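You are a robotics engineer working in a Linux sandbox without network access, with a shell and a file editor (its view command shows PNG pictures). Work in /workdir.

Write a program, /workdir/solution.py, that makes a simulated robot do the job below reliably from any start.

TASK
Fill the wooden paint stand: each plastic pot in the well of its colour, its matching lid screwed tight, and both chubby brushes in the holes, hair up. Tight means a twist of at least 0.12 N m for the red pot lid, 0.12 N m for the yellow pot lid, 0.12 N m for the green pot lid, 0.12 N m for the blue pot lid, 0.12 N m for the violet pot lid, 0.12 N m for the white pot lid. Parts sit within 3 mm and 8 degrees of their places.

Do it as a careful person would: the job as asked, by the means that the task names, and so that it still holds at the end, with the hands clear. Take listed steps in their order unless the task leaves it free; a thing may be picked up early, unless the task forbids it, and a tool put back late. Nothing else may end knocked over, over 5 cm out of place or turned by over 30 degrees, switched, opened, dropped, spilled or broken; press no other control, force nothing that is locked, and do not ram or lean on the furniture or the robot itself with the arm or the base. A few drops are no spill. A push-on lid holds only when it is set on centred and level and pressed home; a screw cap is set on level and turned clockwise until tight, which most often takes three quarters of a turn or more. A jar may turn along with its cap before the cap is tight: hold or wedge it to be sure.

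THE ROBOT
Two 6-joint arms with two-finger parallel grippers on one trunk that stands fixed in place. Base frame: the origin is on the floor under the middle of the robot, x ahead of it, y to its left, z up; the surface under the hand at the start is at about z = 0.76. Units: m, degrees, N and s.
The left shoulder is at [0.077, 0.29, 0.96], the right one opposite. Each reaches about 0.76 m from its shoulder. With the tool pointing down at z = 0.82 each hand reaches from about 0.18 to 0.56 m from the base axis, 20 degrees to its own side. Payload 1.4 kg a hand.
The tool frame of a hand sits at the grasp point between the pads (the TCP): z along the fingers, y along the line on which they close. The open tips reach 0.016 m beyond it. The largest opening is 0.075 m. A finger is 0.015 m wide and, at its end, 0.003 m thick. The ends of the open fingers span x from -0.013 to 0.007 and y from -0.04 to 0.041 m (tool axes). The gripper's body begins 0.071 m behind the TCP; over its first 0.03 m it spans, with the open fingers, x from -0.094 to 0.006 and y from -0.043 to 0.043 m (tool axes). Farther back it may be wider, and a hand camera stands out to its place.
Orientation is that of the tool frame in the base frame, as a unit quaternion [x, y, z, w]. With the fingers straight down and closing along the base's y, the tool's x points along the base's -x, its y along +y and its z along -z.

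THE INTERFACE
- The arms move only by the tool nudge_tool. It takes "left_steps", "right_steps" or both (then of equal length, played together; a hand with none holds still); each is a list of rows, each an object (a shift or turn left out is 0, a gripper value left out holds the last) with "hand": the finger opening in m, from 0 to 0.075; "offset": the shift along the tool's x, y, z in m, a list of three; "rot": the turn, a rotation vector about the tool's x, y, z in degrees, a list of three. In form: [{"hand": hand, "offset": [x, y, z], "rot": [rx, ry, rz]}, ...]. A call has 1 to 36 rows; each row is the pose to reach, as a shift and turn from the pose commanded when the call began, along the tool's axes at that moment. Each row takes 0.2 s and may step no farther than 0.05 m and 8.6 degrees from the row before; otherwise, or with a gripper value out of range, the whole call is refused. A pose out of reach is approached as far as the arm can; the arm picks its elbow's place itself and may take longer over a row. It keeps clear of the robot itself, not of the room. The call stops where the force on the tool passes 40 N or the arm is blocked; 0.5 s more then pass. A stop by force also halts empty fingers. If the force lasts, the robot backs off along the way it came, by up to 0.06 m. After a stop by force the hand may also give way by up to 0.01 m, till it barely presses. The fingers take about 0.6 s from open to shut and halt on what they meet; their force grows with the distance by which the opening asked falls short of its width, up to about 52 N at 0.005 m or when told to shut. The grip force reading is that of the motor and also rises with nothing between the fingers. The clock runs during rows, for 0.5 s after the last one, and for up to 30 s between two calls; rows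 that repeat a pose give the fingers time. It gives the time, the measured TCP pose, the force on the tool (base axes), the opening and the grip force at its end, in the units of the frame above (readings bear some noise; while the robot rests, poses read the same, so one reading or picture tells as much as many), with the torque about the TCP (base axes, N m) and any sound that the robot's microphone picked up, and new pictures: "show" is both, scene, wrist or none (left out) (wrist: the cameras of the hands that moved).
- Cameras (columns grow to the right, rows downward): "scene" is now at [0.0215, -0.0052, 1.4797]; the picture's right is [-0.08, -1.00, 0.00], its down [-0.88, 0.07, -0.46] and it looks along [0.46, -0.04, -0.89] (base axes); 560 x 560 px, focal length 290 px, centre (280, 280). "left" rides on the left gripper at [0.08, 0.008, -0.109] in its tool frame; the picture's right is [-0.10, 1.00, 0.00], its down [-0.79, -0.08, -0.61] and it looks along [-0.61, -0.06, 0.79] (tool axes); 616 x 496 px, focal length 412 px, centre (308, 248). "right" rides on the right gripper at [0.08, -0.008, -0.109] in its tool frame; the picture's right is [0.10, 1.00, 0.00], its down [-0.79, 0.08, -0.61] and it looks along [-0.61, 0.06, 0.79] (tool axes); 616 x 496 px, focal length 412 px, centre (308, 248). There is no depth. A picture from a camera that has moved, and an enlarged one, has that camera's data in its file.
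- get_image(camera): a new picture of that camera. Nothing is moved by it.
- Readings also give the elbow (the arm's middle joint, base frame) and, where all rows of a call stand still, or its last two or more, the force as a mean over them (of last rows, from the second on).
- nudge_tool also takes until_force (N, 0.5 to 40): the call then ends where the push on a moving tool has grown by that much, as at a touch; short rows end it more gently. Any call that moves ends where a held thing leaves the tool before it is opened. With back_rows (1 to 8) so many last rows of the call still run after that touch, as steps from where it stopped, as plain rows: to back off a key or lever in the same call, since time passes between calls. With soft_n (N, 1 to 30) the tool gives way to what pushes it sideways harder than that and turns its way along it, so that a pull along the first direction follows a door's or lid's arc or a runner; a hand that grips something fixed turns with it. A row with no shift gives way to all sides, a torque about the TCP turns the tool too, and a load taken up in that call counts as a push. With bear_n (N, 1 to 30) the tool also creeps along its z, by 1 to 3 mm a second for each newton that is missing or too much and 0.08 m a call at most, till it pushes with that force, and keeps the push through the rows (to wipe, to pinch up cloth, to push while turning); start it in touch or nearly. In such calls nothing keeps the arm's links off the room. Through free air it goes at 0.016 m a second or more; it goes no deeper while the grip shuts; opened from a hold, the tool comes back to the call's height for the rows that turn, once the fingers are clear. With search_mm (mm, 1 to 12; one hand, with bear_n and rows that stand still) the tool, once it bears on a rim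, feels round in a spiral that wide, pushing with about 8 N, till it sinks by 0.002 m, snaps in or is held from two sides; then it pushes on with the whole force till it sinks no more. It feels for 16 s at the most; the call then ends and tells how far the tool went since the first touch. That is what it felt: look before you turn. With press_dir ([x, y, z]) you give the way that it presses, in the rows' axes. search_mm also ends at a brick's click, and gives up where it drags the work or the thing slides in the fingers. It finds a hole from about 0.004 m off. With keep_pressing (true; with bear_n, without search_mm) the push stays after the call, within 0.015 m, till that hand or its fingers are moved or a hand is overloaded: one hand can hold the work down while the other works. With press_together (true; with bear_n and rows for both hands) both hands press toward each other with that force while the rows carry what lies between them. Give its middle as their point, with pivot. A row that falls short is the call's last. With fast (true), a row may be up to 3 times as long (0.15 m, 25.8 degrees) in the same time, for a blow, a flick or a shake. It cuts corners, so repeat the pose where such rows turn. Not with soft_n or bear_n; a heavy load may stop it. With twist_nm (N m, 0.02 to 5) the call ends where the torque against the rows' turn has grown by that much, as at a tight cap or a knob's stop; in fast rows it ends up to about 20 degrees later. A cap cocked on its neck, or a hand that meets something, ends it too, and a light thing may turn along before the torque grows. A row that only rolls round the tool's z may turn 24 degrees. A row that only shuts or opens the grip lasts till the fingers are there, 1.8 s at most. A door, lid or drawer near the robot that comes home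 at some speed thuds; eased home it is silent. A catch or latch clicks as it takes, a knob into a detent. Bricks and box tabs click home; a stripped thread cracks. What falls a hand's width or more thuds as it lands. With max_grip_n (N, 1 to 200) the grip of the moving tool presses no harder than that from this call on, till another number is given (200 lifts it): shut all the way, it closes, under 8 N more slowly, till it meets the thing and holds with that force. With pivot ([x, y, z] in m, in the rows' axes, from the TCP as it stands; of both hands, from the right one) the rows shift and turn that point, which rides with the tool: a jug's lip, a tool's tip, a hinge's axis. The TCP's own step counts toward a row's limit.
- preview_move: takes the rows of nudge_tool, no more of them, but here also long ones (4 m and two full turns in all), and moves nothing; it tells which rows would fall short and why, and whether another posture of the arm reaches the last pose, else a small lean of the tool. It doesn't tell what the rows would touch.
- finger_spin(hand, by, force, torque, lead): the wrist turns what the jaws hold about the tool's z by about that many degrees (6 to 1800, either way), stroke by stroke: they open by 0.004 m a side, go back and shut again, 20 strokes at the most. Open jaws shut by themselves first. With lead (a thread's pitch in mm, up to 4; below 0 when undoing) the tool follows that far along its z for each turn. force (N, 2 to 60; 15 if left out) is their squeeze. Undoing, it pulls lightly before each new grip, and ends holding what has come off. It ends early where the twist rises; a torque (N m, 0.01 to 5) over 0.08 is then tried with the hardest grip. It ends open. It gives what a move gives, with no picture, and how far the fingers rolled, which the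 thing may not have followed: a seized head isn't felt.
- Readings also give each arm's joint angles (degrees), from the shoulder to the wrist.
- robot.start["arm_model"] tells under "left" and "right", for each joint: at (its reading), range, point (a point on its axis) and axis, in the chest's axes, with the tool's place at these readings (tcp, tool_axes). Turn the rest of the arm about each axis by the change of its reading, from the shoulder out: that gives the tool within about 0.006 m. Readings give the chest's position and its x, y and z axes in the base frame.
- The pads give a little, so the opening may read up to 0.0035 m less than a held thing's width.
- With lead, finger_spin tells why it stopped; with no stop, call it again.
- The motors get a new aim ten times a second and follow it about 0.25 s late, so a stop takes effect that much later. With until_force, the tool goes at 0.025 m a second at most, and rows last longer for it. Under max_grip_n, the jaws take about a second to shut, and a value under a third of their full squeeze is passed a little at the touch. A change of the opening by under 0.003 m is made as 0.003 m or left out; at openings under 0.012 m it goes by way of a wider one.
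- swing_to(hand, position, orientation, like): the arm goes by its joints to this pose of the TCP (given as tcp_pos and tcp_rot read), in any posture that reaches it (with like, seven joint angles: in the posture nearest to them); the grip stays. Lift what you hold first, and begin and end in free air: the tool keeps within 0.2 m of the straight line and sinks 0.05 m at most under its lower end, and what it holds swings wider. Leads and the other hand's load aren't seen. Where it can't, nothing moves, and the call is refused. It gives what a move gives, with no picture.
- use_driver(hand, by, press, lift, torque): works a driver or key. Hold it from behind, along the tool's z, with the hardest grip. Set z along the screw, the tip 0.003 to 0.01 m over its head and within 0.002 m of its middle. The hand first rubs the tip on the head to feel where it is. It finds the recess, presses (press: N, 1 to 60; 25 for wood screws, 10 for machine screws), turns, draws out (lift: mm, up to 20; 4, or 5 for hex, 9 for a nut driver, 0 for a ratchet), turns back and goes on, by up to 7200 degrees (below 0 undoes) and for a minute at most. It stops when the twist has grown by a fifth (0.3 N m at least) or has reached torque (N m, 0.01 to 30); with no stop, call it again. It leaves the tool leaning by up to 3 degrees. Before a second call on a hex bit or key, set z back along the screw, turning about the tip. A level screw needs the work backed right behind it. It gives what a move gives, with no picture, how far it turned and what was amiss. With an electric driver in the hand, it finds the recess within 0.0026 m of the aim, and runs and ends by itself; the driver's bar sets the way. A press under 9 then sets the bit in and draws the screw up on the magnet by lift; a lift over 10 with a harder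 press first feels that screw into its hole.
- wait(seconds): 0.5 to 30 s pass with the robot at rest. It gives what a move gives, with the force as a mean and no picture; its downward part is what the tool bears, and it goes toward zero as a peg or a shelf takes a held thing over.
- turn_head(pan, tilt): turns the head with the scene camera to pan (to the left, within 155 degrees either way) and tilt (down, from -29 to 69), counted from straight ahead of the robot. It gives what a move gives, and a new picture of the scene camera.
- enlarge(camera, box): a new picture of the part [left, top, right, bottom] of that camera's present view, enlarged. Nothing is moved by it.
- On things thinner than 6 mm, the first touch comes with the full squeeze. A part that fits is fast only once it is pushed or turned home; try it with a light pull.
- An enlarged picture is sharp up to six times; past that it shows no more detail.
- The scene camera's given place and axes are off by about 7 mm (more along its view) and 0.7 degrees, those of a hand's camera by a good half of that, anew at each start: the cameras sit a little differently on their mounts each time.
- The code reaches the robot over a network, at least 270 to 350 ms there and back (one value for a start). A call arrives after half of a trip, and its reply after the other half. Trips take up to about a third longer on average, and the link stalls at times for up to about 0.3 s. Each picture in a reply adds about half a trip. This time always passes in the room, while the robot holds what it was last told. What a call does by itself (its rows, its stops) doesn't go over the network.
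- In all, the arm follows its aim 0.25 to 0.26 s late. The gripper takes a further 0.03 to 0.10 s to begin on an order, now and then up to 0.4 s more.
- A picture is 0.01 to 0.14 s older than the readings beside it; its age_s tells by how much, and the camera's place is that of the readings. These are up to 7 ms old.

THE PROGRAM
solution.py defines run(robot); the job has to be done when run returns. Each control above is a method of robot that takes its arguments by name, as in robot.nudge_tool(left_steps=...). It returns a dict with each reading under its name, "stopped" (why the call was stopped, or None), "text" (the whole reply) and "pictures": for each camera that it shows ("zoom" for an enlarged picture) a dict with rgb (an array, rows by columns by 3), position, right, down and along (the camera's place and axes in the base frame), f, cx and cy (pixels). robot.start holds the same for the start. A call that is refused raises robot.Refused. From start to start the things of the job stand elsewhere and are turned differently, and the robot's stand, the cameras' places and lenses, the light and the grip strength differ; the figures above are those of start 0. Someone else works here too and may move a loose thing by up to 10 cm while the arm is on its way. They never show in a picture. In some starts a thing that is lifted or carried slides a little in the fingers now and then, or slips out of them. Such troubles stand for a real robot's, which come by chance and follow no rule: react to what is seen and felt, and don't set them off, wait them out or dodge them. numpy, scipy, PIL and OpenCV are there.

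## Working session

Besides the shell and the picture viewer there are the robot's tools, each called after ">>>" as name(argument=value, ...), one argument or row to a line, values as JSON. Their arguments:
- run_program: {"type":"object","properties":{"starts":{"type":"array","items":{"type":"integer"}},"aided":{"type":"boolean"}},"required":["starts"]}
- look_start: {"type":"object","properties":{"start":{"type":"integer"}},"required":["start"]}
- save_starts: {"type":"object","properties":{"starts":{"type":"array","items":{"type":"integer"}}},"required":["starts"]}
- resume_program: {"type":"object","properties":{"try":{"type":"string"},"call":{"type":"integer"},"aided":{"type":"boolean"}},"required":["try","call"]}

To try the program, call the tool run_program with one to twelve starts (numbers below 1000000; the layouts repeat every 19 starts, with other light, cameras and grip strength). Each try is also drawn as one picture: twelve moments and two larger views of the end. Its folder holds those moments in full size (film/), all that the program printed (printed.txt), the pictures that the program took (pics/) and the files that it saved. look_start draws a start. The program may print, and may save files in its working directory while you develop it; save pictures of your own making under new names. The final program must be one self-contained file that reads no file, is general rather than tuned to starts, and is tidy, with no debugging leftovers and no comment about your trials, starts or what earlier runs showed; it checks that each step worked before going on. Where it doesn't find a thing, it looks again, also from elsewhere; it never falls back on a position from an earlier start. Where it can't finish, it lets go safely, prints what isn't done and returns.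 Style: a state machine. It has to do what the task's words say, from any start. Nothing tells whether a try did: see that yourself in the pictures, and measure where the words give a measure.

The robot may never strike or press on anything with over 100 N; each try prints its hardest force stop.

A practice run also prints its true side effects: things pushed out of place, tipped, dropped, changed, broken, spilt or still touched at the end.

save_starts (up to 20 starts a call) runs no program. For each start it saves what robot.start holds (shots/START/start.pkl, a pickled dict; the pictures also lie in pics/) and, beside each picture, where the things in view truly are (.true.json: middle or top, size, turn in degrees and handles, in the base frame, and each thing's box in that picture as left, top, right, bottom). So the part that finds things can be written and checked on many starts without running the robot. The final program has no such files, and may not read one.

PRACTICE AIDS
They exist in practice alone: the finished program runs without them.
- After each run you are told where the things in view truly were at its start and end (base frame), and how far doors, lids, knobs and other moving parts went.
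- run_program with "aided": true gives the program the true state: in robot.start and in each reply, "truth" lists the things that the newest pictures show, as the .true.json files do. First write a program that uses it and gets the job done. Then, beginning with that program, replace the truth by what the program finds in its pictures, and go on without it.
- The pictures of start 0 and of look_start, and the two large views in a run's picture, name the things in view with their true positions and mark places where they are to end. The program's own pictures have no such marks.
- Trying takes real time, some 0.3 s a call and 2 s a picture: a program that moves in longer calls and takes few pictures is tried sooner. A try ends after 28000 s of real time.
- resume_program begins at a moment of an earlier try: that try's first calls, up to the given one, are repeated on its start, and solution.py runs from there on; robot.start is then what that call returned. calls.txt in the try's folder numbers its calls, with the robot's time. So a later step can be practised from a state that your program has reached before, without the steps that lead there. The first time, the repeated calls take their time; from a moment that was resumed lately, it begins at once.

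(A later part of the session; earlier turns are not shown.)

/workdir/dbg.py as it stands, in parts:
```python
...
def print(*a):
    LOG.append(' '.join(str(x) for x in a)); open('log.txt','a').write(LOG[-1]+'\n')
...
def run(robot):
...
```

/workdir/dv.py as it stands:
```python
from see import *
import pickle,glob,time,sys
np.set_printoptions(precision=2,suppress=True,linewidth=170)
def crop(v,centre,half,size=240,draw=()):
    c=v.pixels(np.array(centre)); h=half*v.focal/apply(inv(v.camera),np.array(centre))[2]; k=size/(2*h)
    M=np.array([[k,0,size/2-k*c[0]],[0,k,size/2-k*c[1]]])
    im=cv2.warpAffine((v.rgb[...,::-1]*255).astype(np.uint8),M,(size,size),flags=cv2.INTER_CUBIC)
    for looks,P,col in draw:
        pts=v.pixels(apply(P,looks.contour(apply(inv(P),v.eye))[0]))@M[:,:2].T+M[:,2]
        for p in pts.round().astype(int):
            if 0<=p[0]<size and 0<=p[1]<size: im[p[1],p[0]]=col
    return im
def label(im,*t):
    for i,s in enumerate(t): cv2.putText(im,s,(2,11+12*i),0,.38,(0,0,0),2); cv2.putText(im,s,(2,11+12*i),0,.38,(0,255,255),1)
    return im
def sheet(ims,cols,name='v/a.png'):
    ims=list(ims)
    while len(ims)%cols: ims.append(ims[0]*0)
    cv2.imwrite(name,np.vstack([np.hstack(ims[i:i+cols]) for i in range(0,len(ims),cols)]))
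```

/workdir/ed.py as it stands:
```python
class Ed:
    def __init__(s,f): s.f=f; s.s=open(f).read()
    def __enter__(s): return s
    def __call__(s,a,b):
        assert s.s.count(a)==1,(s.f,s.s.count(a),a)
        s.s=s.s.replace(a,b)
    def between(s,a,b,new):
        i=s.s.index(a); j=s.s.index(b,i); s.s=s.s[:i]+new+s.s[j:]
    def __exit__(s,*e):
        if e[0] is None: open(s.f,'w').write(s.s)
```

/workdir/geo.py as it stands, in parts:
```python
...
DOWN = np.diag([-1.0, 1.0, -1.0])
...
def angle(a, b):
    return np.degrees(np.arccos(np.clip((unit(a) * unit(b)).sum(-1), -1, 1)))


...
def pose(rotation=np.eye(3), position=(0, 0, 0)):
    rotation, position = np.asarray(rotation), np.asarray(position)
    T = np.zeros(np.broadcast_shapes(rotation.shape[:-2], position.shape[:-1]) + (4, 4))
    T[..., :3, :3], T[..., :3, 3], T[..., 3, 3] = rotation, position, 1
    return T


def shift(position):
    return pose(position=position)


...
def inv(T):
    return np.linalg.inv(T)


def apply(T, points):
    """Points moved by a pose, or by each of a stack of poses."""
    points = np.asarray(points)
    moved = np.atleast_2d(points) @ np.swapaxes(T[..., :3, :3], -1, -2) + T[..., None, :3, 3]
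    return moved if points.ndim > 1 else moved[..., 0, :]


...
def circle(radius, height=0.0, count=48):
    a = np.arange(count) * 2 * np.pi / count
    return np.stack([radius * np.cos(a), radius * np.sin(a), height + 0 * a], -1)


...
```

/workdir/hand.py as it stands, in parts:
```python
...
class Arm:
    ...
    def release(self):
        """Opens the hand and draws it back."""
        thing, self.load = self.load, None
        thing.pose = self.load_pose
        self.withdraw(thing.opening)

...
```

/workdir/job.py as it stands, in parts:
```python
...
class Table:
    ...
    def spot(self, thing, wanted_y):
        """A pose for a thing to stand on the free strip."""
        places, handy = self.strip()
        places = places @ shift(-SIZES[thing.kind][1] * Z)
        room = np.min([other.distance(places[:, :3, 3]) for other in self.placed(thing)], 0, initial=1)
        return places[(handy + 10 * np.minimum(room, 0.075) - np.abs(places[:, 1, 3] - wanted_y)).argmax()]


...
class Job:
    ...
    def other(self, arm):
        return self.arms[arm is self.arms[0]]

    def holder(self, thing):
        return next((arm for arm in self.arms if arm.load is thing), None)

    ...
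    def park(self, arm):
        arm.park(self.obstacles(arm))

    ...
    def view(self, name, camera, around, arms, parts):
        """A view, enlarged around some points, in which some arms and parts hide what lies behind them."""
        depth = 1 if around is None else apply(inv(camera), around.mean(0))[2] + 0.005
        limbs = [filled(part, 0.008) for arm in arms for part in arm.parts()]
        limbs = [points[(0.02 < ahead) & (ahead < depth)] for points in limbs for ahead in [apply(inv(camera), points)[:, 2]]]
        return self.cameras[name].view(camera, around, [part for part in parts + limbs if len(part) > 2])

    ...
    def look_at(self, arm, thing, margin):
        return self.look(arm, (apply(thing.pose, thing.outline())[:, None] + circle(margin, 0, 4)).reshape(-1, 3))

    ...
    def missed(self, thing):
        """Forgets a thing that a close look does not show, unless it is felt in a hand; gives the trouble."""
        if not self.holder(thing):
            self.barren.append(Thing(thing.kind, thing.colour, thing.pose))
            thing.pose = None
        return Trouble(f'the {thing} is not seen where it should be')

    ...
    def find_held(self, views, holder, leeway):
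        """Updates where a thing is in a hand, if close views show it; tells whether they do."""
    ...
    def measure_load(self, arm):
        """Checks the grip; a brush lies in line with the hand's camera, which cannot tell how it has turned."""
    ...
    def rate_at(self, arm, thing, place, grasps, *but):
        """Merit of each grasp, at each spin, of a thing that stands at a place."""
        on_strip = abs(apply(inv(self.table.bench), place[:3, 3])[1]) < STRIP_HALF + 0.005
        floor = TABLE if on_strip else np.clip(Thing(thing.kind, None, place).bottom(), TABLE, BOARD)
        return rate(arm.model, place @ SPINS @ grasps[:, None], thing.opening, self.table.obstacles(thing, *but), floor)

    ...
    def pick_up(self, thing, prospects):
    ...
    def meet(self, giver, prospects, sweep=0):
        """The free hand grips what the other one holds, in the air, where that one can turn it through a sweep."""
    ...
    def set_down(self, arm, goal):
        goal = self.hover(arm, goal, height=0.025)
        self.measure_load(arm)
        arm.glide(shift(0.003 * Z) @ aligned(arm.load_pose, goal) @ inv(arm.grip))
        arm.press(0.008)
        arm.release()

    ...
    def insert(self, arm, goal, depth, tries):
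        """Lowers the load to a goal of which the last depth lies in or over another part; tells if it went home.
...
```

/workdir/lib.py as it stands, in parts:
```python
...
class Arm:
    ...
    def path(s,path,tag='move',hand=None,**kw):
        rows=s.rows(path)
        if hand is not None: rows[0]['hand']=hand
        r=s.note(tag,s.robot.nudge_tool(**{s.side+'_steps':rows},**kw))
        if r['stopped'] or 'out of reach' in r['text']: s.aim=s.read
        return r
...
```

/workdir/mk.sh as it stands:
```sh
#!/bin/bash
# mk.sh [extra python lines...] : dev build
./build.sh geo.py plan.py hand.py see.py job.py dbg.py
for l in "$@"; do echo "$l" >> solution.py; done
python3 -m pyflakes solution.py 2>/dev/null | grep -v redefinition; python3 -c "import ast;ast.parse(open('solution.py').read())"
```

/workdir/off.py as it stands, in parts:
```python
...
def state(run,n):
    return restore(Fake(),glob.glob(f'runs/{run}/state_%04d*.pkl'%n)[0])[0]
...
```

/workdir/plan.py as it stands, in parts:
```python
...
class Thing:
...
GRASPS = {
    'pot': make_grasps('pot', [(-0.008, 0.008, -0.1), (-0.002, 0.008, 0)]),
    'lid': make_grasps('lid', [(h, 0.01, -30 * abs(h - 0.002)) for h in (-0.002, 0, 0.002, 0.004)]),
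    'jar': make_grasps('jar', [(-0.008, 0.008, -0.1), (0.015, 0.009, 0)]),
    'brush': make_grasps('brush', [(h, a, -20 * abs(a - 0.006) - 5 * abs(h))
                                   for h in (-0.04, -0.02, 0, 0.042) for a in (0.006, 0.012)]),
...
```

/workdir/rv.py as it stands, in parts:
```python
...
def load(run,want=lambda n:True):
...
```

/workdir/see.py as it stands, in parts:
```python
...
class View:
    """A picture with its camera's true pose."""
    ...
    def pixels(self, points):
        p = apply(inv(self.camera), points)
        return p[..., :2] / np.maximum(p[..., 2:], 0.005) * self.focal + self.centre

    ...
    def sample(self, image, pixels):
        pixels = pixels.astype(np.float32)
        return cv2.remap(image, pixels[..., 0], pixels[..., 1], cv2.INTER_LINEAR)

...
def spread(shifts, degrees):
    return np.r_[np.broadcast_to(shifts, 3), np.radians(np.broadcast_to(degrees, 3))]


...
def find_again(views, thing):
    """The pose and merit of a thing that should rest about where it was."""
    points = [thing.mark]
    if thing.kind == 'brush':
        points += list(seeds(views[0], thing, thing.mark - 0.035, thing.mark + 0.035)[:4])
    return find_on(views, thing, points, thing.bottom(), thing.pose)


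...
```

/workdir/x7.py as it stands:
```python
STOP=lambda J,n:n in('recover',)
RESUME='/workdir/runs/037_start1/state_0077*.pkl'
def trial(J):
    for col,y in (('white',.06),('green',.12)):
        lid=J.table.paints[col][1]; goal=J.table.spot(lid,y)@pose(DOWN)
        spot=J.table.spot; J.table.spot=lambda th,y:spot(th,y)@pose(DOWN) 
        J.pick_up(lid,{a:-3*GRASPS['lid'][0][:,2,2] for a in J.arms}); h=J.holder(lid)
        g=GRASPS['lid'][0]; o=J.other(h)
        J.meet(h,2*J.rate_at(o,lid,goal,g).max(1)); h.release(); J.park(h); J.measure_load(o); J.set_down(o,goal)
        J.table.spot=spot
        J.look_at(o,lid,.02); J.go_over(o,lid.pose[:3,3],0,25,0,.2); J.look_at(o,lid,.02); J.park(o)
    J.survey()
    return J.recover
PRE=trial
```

View /workdir/v/a.png

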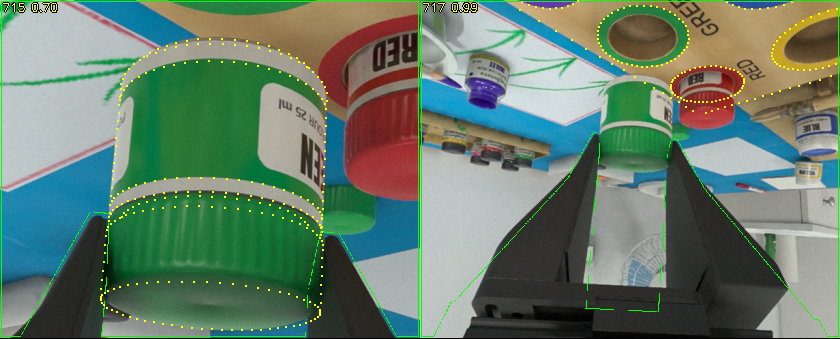

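```bash
cd /workdir && ls runs/045_start1/pics/*.png | tail -5; python3 - <<'E'
import cv2,glob,numpy as np
f=sorted(glob.glob('runs/045_start1/pics/*.png'))[-3:]
cv2.imwrite('v/a.png',np.hstack([cv2.resize(cv2.imread(x),(460,370)) for x in f]))
E
python3 - <<'E'
import sys; sys.path.insert(0,'/workdir')
from ed import Ed
with Ed('/workdir/dbg.py') as e:
    e("    if PRE: state=PRE(J) or state\n","")
    e("    first=getattr(J,state.__name__); J.set_up_=J.set_up\n    try: J.run(first)\n","    try: J.run(getattr(J,(PRE and PRE(J) or state).__name__))\n")
E
```

```text
runs/045_start1/pics/108_zoom.png
runs/045_start1/pics/119_zoom.png
runs/045_start1/pics/129_zoom.png
runs/045_start1/pics/133_zoom.png
runs/045_start1/pics/148_zoom.png
```

View /workdir/v/a.png

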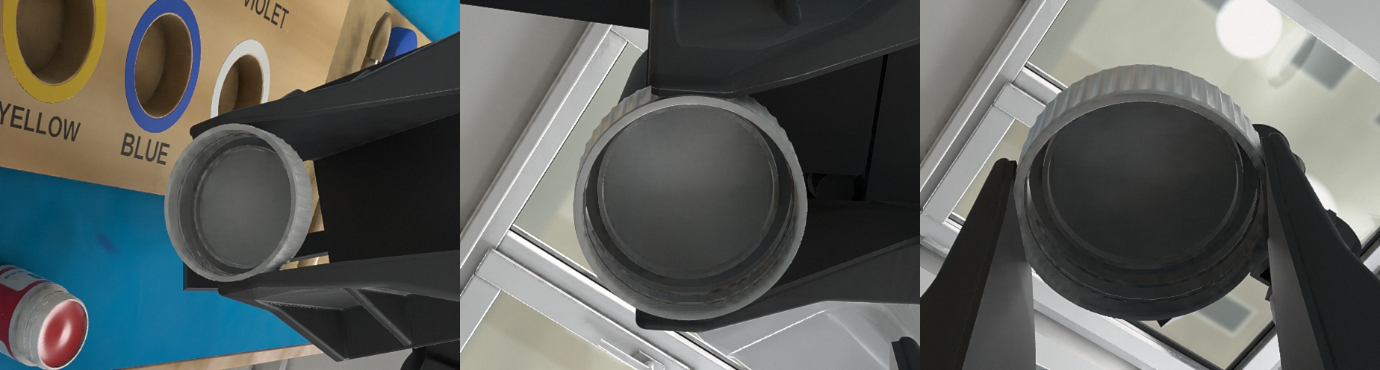

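```bash
cd /workdir && cat > e6.py <<'E'
from ed import Ed
with Ed('job.py') as e:
    e('''            if not self.find_held([self.look_at(arm, arm.load, 0.01)], arm, spread([0.002, 0.001, 0.002], [1, 5, 1])):
                raise self.missed(arm.load)
''','''            self.find_held([self.look_at(arm, arm.load, 0.01)], arm, spread([0.002, 0.001, 0.002], [1, 5, 1]))
''')
E
python3 e6.py; sed -i "s/(('white',.06),('green',.12))/(('white',.06),('green',.12),('violet',-.12))/" x7.py;  ./mk.sh "$(cat x7.py)"
```

```text
(no output)
```

>>> resume_program(
  try="037_start1",
  call=77,
  aided=true,
)

```text
start 1: the program ran to its end; ended at 496 s after 137 calls; force stops 0; side effects: lid violet is still touched; picture: runs/046_start1/film.png
truly, at the start (base frame, m): red paint pot middle [0.36, 0.275, 0.787], turned 21.0 degrees; yellow paint pot middle [0.338, 0.183, 0.783], turned -33.0 degrees; green paint pot middle [0.533, 0.249, 0.787], turned 147.0 degrees; blue paint pot middle [0.505, 0.116, 0.787], turned 62.0 degrees; violet paint pot middle [0.462, 0.182, 0.787], turned 8.0 degrees; white paint pot middle [0.445, 0.273, 0.787], turned -117.0 degrees; chubby paintbrush middle [0.441, 0.07, 0.784], turned -91.0 degrees; chubby paintbrush middle [0.435, -0.289, 0.784], turned -90.0 degrees; red pot lid middle [0.413, -0.392, 0.774], turned -15.0 degrees; yellow pot lid middle [0.347, -0.545, 0.771], turned 37.0 degrees; green pot lid middle [0.333, -0.46, 0.771], turned 138.0 degrees; blue pot lid middle [0.499, -0.35, 0.774], turned 95.0 degrees; violet pot lid middle [0.338, -0.395, 0.772], turned -104.0 degrees; white pot lid middle [0.398, -0.485, 0.774], turned -69.0 degrees; paint stand middle [0.465, -0.1, 0.774], turned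 -90.0 degrees; paint pot board middle [0.443, 0.183, 0.771], turned -91.0 degrees
truly, at the end (base frame, m): red paint pot middle [0.33, -0.04, 0.779], turned -9.0 degrees; yellow paint pot middle [0.338, 0.183, 0.783], turned -33.0 degrees; green paint pot middle [0.533, 0.249, 0.787], turned 147.0 degrees; blue paint pot middle [0.505, 0.116, 0.787], turned 62.0 degrees; violet paint pot middle [0.462, 0.182, 0.787], turned 8.0 degrees; white paint pot middle [0.445, 0.273, 0.787], turned -117.0 degrees; chubby paintbrush middle [0.441, 0.07, 0.784], turned -91.0 degrees; chubby paintbrush middle [0.435, -0.289, 0.784], turned -90.0 degrees; red pot lid middle [0.413, -0.392, 0.774], turned -15.0 degrees; yellow pot lid middle [0.348, -0.545, 0.771], turned 37.0 degrees; green pot lid middle [0.33, 0.02, 0.766], turned -146.0 degrees; blue pot lid middle [0.499, -0.35, 0.774], turned 95.0 degrees; violet pot lid middle [0.337, -0.395, 0.809], turned -104.0 degrees; white pot lid middle [0.331, -0.142, 0.766], turned -90.0 degrees; lid board middle [0.435, -0.4, 0.771], turned -90.0 degrees; spare paint drawer middle [0.503, -0.48, 0.656], slid to 0.0 (shut 0.0, open 0.32)
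truly, parts that move: spare paint drawer slides from 0 (shut) to 320 (open) mm: 0 at the start, 0 to 0 on the way, 0 at the end
 state).__name__))
                                  ~~~^^^
  File "solution.py", line 1959, in trial
    J.meet(h,2*J.rate_at(o,lid,goal,g).max(1)); h.release(); J.park(h); J.measure_load(o); J.set_down(o,goal)
    ~~~~~~^^^^^^^^^^^^^^^^^^^^^^^^^^^^^^^^^^^^
  File "solution.py", line 1848, in g
    r=f(J,*a,**k); after(J,r,*a); return r
  File "solution.py", line 1405, in meet
    raise Trouble(f'the hands cannot meet at the {thing}')
<run_path>.Trouble: the hands cannot meet at the violet lid

END #214 t=495 real=158 done 0 troubles 0
```

```bash
cd /workdir && cut -c1-145 $(ls -d runs/*_start1 | tail -1)/log.txt | grep -v "not done"
```

```text
  #83 rest white lid 1  [ 404.  -490.5  777.1] m0.92 err [-6.1 -1.9  3.1] tilt 0/0
  #86 rest white lid 2  [ 405.3 -489.5  774.6] m0.85 err [-4.8 -1.   0.6] tilt 0/0
  #93 take right white lid grip [-0.  -0.  11.3] lean 0/-0.0 w 35.9
  #96 held right white lid 1  moved [-0.6  0.3 -0. ] 0.1 deg m0.91 err [-5.4 -1.   0.9] tilt 1/1
  #103 held right white lid 1  moved [ 4.1  0.8 -0.7] 5.5 deg m0.82 err [-2.5  3.  -2.1] tilt 93/91
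  #107 held right white lid 2  moved [ 0.9  0.2 -0.8] 3.6 deg m0.76 err [ 1.1  2.7 -0.6] tilt 90/91
  #114 take left white lid grip [-0.1  0.  11.3] lean -172/-0.0 w 35.4
  #114 met at [-117.8   30.   939.7] axis [-0. -1. -0.]
  #120 held left white lid 1  moved [-0.1 -0.3 -0. ] 3.0 deg m0.35 err [-0.2  3.4 -0.7] tilt 87/91
  #124 held left white lid 1  moved [-0.4  0.1  0.9] 7.8 deg m0.93 err [-2.9  1.8  0.6] tilt 172/175
  #130 down left [ 341.6 -141.8  766. ]
  #143 rest green lid 1  [ 340.5 -464.2  771.8] m0.92 err [-4.6 -0.6  0.8] tilt 12/16
  #146 rest green lid 2  [ 340.1 -465.5  771.2] m0.92 err [-5.  -1.9  0.2] tilt 16/16
  #153 take right green lid grip [ 1.7 -0.  11.2] lean -0/-0.0 w 35.4
  #156 held right green lid 1  moved [-1.   0.5 -0. ] 1.8 deg m0.97 err [-4.6 -1.2  0. ] tilt 14/15
  #163 held right green lid 1  moved [ 2.2 -0.4 -1.8] 4.1 deg m0.88 err [-1.1  1.6 -0.9] tilt 88/91
  #166 held right green lid 2  moved [ 0.3  0.5 -1.1] 1.7 deg m0.88 err [ 0.8  1.3 -0.1] tilt 88/91
  #173 take left green lid grip [-2.2  0.  12.1] lean -172/0.0 w 35.9
  #173 met at [-58.6  29.8 901.4] axis [-0. -1.  0.]
  #179 held left green lid 1  moved [-0.  -0.3  1.2] 5.7 deg m0.76 err [-0.1  0.7  0.1] tilt 94/91
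  #183 held left green lid 1  moved [-0.2  0.   0.2] 0.2 deg m0.93 err [ 1.1  1.8 -0. ] tilt 180/177
  #189 down left [343.7  18.2 766. ]
  #201 rest violet lid 1  [ 346.7 -397.8  772.2] m0.95 err [-3.4  0.8  0.2] tilt 20/20
  #204 rest violet lid 2  [ 346.8 -399.3  771.3] m0.89 err [-3.3 -0.7 -0.7] tilt 20/20
  #211 take right violet lid grip [ 1.  -0.  11.9] lean -0/0.0 w 35.9
  #214 held right violet lid 1  moved [-0.5  0.4 -0.1] 0.7 deg m0.96 err [-3.6 -0.3 -0.9] tilt 19/20
Traceback (most recent call last):
  File "solution.py", line 1924, in run
    try: J.run(getattr(J,(PRE and PRE(J) or state).__name__))
                                  ~~~^^^
  File "solution.py", line 1959, in trial
    J.meet(h,2*J.rate_at(o,lid,goal,g).max(1)); h.release(); J.park(h); J.measure_load(o); J.set_down(o,goal)
    ~~~~~~^^^^^^^^^^^^^^^^^^^^^^^^^^^^^^^^^^^^
  File "solution.py", line 1848, in g
    r=f(J,*a,**k); after(J,r,*a); return r
  File "solution.py", line 1405, in meet
    raise Trouble(f'the hands cannot meet at the {thing}')
<run_path>.Trouble: the hands cannot meet at the violet lid

END #214 t=495 real=158 done 0 troubles 0
```

```bash
cd /workdir && python3 rv.py 046_start1 124-137 183-196
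```

```text
(no output)
```

View /workdir/v/a.png

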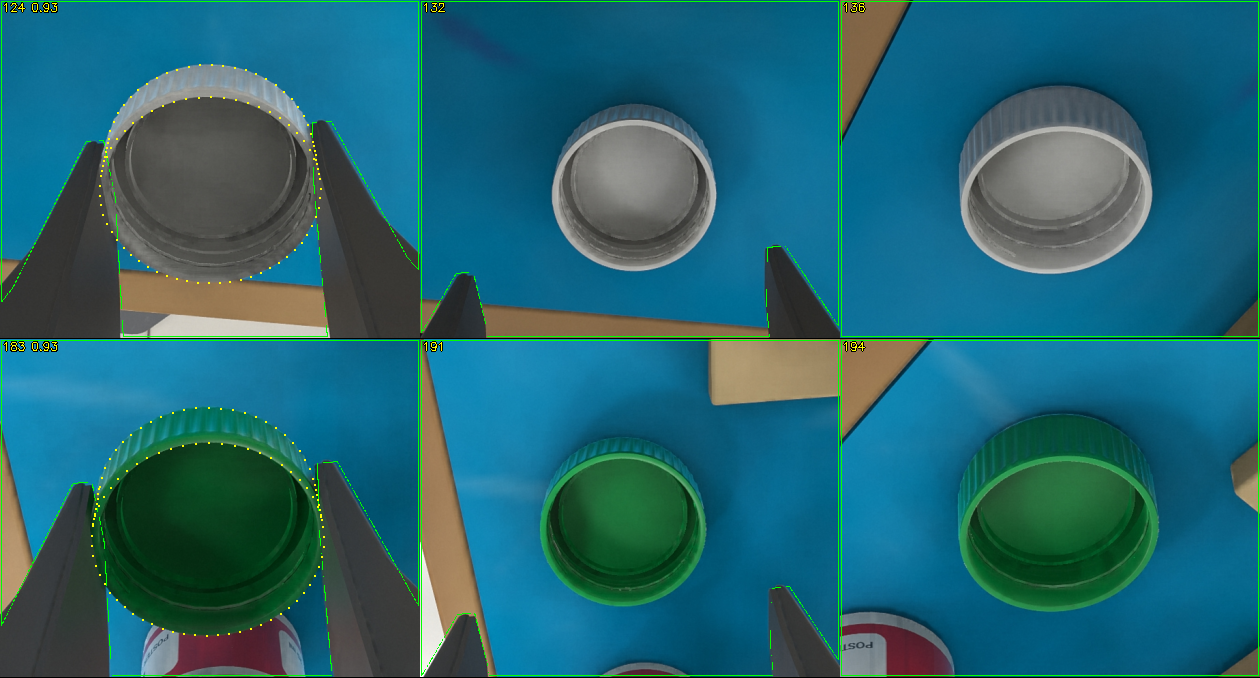

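```bash
cd /workdir && cat > t34.py <<'E'
from rv import *
def mk(R,n,cam=None):
    c0,f,c,op,im,fits=R[n]; v=View(dict(rgb=cv2.imdecode(im,1)[...,::-1],f=f,cx=c[0]+.5,cy=c[1]+.5),c0 if cam is None else cam); v.open=(cv2.imdecode(op,0)>0).astype(np.float32); return v
def hol(view,place,lo,hi,q):
    face=0.0058*np.sign(apply(inv(place),view.eye)[2])
    rings=view.pixels(apply(place,np.vstack([circle(r,face) for r in np.linspace(lo,hi,16)]))).reshape(16,-1,2)
    b=view.sample(view.hsv[2],rings); ok=view.sample(view.open,rings).min(0)>.9
    b=b[:,ok]
    return np.percentile(np.abs(np.diff(b,2,axis=0)).sum(0)/b.mean(0),q),np.percentile(np.ptp(b,axis=0)/b.mean(0),q)
def all_(v,p): return np.array([x for lo,hi,q in ((.009,.0165,50),(.009,.0172,50),(.009,.016,70)) for x in hol(v,p,lo,hi,q)])
R=pickle.load(open('runs/046_start1/views.pkl','rb'))
for n,col,pos in ((132,'white',(341.6,-141.8)),(136,'white',(341.6,-141.8)),(191,'green',(343.7,18.2)),(194,'green',(343.7,18.2))):
    v=mk(R,n); p,m=find_again([v],Thing('lid',col,shift(np.r_[pos,766]*1e-3))); print(n,'%.2f'%m,angle(p[:3,2],Z),all_(v,p))
A=[];N=[]
for run in sorted(glob.glob('runs/037_*')):
    R=pickle.load(open(run+'/views.pkl','rb'))
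    for name,ns,cams,th,a,r,t in pickle.load(open(run+'/cases.pkl','rb')):
        if name=='find_again' and th[0]=='lid' and r[1]>.52:
            A.append(all_(mk(R,ns[0],cams[0]),r[0])); N.append((run,ns,th[1]))
A=np.array(A); print(len(A)); print(np.percentile(A,[50,90,99,100],axis=0)); print([N[i] for i in A.argmax(0)])
E
python3 t34.py
```

```text
132 0.91 1.725315134814666 [1.29 0.62 1.6  1.   1.65 0.69]
136 0.94 2.093805346072252 [0.87 0.46 1.07 0.68 0.93 0.41]
191 0.84 3.685683976992684 [1.32 0.61 1.8  0.97 1.78 0.6 ]
194 0.88 1.889274379346596 [1.07 0.54 1.2  0.81 1.25 0.53]
132
[[0.13 0.04 0.16 0.06 0.15 0.04]
 [0.2  0.05 0.23 0.09 0.23 0.06]
 [0.24 0.07 0.27 0.12 0.28 0.09]
 [0.28 0.08 0.31 0.12 0.3  0.1 ]]
[('runs/037_start12', [521, 518], 'violet'), ('runs/037_start4', [316], 'green'), ('runs/037_start12', [518], 'violet'), ('runs/037_start1', [280], 'green'), ('runs/037_start12', [521, 518], 'violet'), ('runs/037_start16', [298, 295], 'green')]
```

```bash
cd /workdir && cat > e7.py <<'E'
from ed import Ed
with Ed('see.py') as e:
    e('''def find_again(views, thing):''','''def right_way_up(view, place):
    """A lid's pose, turned over unless the face in view is plain where it is the top and ringed where it is the hollow."""
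    side = np.sign(apply(inv(place), view.eye)[2])
    rings = np.array([view.pixels(apply(place, circle(radius, 0.0058 * side))) for radius in np.linspace(0.009, 0.017, 16)])
    light, seen = view.sample(view.hsv[2], rings), view.sample(view.open, rings).min(0)
    hollow = np.median(seen * np.ptp(light, axis=0) / (light.mean(0) + 0.01)) > 0.28
    return place if hollow == (side < 0) else place @ pose(DOWN)


def find_again(views, thing):''')
with Ed('job.py') as e:
    e('''            stands = thing.kind != 'brush' and angle''','''            place = right_way_up(views[0], place) if thing.kind == 'lid' else place
            stands = thing.kind != 'brush' and angle''')
E
python3 e7.py; cat > x7.py <<'E'
STOP=lambda J,n:len(J.done)>=2 or sum(J.troubles.values())>18
RESUME='/workdir/runs/037_start1/state_0077*.pkl'
def trial(J):
    for col,y in (('white',.06),('green',.12)):
        lid=J.table.paints[col][1]; goal=J.table.spot(lid,y)@pose(DOWN)
        J.pick_up(lid,{a:-3*GRASPS['lid'][0][:,2,2] for a in J.arms}); h=J.holder(lid)
        g=GRASPS['lid'][0]; o=J.other(h)
        J.meet(h,2*J.rate_at(o,lid,goal,g).max(1)); h.release(); J.park(h); J.measure_load(o); J.set_down(o,goal)
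        lid.pose=None
    for c in ('red','violet','yellow','blue'): J.troubles[c]=3
    return J.survey
PRE=trial
E
./mk.sh "$(cat x7.py)"
```

```text
(no output)
```

>>> resume_program(
  try="037_start1",
  call=77,
  aided=true,
)

```text
start 1: the program ran to its end; ended at 1446 s after 593 calls; force stops 0; side effects: none; picture: runs/047_start1/film.png
truly, at the start (base frame, m): red paint pot middle [0.36, 0.275, 0.787], turned 21.0 degrees; yellow paint pot middle [0.338, 0.183, 0.783], turned -33.0 degrees; green paint pot middle [0.533, 0.249, 0.787], turned 147.0 degrees; blue paint pot middle [0.505, 0.116, 0.787], turned 62.0 degrees; violet paint pot middle [0.462, 0.182, 0.787], turned 8.0 degrees; white paint pot middle [0.445, 0.273, 0.787], turned -117.0 degrees; chubby paintbrush middle [0.441, 0.07, 0.784], turned -91.0 degrees; chubby paintbrush middle [0.435, -0.289, 0.784], turned -90.0 degrees; red pot lid middle [0.413, -0.392, 0.774], turned -15.0 degrees; yellow pot lid middle [0.347, -0.545, 0.771], turned 37.0 degrees; green pot lid middle [0.333, -0.46, 0.771], turned 138.0 degrees; blue pot lid middle [0.499, -0.35, 0.774], turned 95.0 degrees; violet pot lid middle [0.338, -0.395, 0.772], turned -104.0 degrees; white pot lid middle [0.398, -0.485, 0.774], turned -69.0 degrees; paint stand middle [0.465, -0.1, 0.774], turned -90.0 degrees; paint pot board middle [0.443, 0.183, 0.771], turned -91.0 degrees
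truly, at the end (base frame, m): red paint pot middle [0.33, -0.04, 0.779], turned -9.0 degrees; yellow paint pot middle [0.338, 0.183, 0.783], turned -33.0 degrees; green paint pot middle [0.511, -0.078, 0.794], turned -75.0 degrees; blue paint pot middle [0.505, 0.116, 0.787], turned 62.0 degrees; violet paint pot middle [0.462, 0.182, 0.787], turned 8.0 degrees; white paint pot middle [0.439, -0.142, 0.794], turned -114.0 degrees; chubby paintbrush middle [0.441, 0.07, 0.784], turned -91.0 degrees; chubby paintbrush middle [0.435, -0.289, 0.784], turned -90.0 degrees; red pot lid middle [0.413, -0.392, 0.774], turned -15.0 degrees; yellow pot lid middle [0.347, -0.545, 0.771], turned 37.0 degrees; green pot lid middle [0.511, -0.078, 0.809], turned 60.0 degrees; blue pot lid middle [0.499, -0.35, 0.774], turned 95.0 degrees; violet pot lid middle [0.338, -0.395, 0.772], turned -104.0 degrees; white pot lid middle [0.439, -0.142, 0.809], turned -175.0 degrees; lid board middle [0.435, -0.4, 0.771], turned -90.0 degrees
truly, parts that move: spare paint drawer slides from 0 (shut) to 320 (open) mm: 0 at the start, 0 to 0 on the way, 0 at the end
END #670 t=1446 real=657 done 2 troubles 12
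```

```bash
cd /workdir && cut -c1-135 $(ls -d runs/*_start1 | tail -1)/log.txt | grep -v "not done" | tail -n +22 | grep -v -E "held (left|right) (green|white) (pot|jar)|twists"
```

```text
  #184 down left [ 341.6 -141.8  766. ]
#184 survey red t=446 real=127
  lost []
#189 stage_pot green t=455 real=138
  #193 rest green pot 1  [551.6 243.2 788.4] m0.85 err [ 6.5 -2.2  1.4] tilt 0/0
  #196 rest green pot 2  [549.9 244.7 789.5] m0.80 err [ 4.8 -0.7  2.5] tilt 0/0
  #203 take left green pot grip [-0.5  0.   5.1] lean -30/0.0 w 34.3
  #215 down left [ 340.5 -221.8  779. ]
#215 set_lid green t=513 real=166
  #221 rest green lid 1  [ 341.5 -142.1  767.9] m0.83 err [ -4.6   1.5 -10.1] tilt 176/180
  #221 take right green lid False
  #225 rest green lid 1  [ 338.6 -143.3  770.8] m0.83 err [-7.5  0.2 -7.2] tilt 166/180
  #229 rest green lid 2  [ 346.  -142.   777.4] m0.81 err [-0.1  1.6 -0.6] tilt 179/180
  #236 take right green lid grip [-0.2  0.  10.9] lean -180/0.0 w 35.6
  #239 held right green lid 1  moved [ 0.   0.3 -0.1] 1.2 deg m0.97 err [-0.1  1.9 -0.6] tilt 177/179
  #244 held right green lid 1  moved [ 1.6 -0.6 -1.9] 2.4 deg m0.96 err [-0.3 -1.7  0.2] tilt 120/120
  #247 held right green lid 2  moved [ 2.4 -0.4 -2. ] 2.8 deg m0.74 err [-0.9 -1.3  0.3] tilt 122/120
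  #254 take left green lid grip [ 2.8  0.  11.8] lean -60/-0.0 w 35.6
  #254 met at [ -0.1 -31.2 871.1] axis [ 0.3  0.8 -0.5]
  #259 held left green lid 1  moved [ 1.  -0.2 -1.5] 1.2 deg m0.97 err [-0.6  0.2  2.2] tilt 121/120
  #263 held left green lid 1  moved [-0.1 -0.4  0.1] 0.1 deg m0.96 err [-5.8  3.6 -0.6] tilt 0/1
  #265 rest green pot 1  [ 340.9 -224.8  781.1] m0.75 err [-6.2  3.8  2.1] tilt 0/0
  #298 INSERT left green lid True [ 2.6 -0.4 -0.5] tilt 1.0 grip [ 3.7 -0.5 10.4] lean -59/-0.2 w 35.6 beside [-0.6  1.9]
#300 screw_lid green t=684 real=262
#349 tighten_lid green t=805 real=311
  #366 take left green jar grip [ 0.4  0.  15.3] lean 180/-0.0 w 34.3
  #366 met at [-119.2   -0.9  975.6] axis [-0. -1.  0.]
#383 seat_jar green t=872 real=349
  #389 anchor [-0.7  1.4  0.4] [0.  0.1 0.1]
  #402 INSERT right green jar True [ 0.5  0.5 -2.3] tilt 0.3 grip [-0.   0.4 26.1] lean 1/-0.3 w 35.9 beside [0. 0.]
  SEATED green jar off [0.7 0.6 0. ] tilt 0
#405 inspect_jar green t=911 real=368
  INSPECT green jar 0.69 [-0.9 -0.1 -0.1] tilt 1.3
#408 survey green t=919 real=371
  lost []
#411 stage_pot white t=919 real=378
  #415 rest white pot 1  [462.4 270.4 788.8] m0.88 err [5.3 1.  1.8] tilt 0/0
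  #418 rest white pot 2  [461.6 271.2 789.2] m0.88 err [4.5 1.8 2.2] tilt 0/0
  #425 take left white pot grip [-0.7  0.   5.8] lean -30/0.0 w 34.6
  #437 down left [ 340.5 -221.8  779. ]
#437 set_lid white t=974 real=401
  #443 rest white lid 1  [ 344.2 -144.6  767.8] m0.90 err [0.1 2.  1.8] tilt 180/180
  #443 take right white lid False
  #447 rest white lid 1  [ 344.5 -144.2  768.7] m0.92 err [0.4 2.4 2.7] tilt 179/180
  #450 rest white lid 2  [ 343.8 -143.8  766.9] m0.88 err [-0.3  2.8  0.9] tilt 176/180
  #457 take right white lid grip [-0.6  0.   9.6] lean -180/0.0 w 35.9
  #460 held right white lid 1  moved [0.1 0.2 0.4] 1.0 deg m0.95 err [-1.7  2.5  0.3] tilt 177/180
  #465 held right white lid 1  moved [1.6 0.1 0. ] 2.9 deg m0.91 err [-0.4 -1.   0.8] tilt 120/120
  #468 held right white lid 2  moved [ 1.7  0.8 -0.2] 3.0 deg m0.83 err [-0.5  0.   1.2] tilt 120/120
  #475 take left white lid grip [ 5.1 -0.  11.1] lean -60/0.0 w 35.6
  #475 met at [ -1.1 -29.9 871.2] axis [ 0.3  0.8 -0.5]
  #480 held left white lid 1  moved [ 2.  -0.2 -1.9] 0.6 deg m0.97 err [-0.1  0.8  3.1] tilt 120/120
  #484 held left white lid 1  moved [ 0.  -0.1 -0.1] 0.1 deg m0.72 err [-5.8  5.1 -0.1] tilt 0/0
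  #486 rest white pot 1  [ 341.2 -224.8  780.6] m0.71 err [-4.9  2.8  1.6] tilt 0/0
  #523 INSERT left white lid False [-0.7  2.3 22.5] tilt 0.8 grip [ 7.1 -0.2  9.1] lean -60/0.4 w 35.6 beside [-0.6  1.9]
  #526 held left white lid 1  moved [ 0.2 -0.  -0.4] 0.2 deg m0.71 err [-3.7  6.3  0.2] tilt 0/1
  #528 rest white pot 1  [ 347.9 -233.3  780.9] m0.87 err [-3.2  3.3  1.9] tilt 0/0
  #562 INSERT left white lid True [ 1.7 -1.1 -1.2] tilt 1.5 grip [ 7.2 -0.3  8.7] lean -60/0.4 w 35.4 beside [-0.6  1.9]
#564 screw_lid white t=1212 real=536
#613 tighten_lid white t=1331 real=590
  #630 take left white jar grip [ 1.3  0.  14.6] lean 180/0.0 w 34.6
  #630 met at [-118.2   -0.5  976. ] axis [-0. -1.  0.]
#648 seat_jar white t=1399 real=632
  #654 anchor [-0.1 -0.2 -0.1] [ 0.2  0.3 -0.1]
  #663 INSERT right white jar True [ 0.5  0.4 -1. ] tilt 0.8 grip [-0.   0.3 25.9] lean 3/0.1 w 35.6 beside [0. 0.]
  SEATED white jar off [0.6 0.7 0. ] tilt 0
#666 inspect_jar white t=1431 real=653
  INSPECT white jar 0.80 [-1.2  0.9 -0.2] tilt 0.6
END #670 t=1446 real=657 done 2 troubles 12
```

```bash
cd /workdir && ./mk.sh "STOP=lambda J,n:sum(J.troubles.values())>9"
```

```text
(no output)
```

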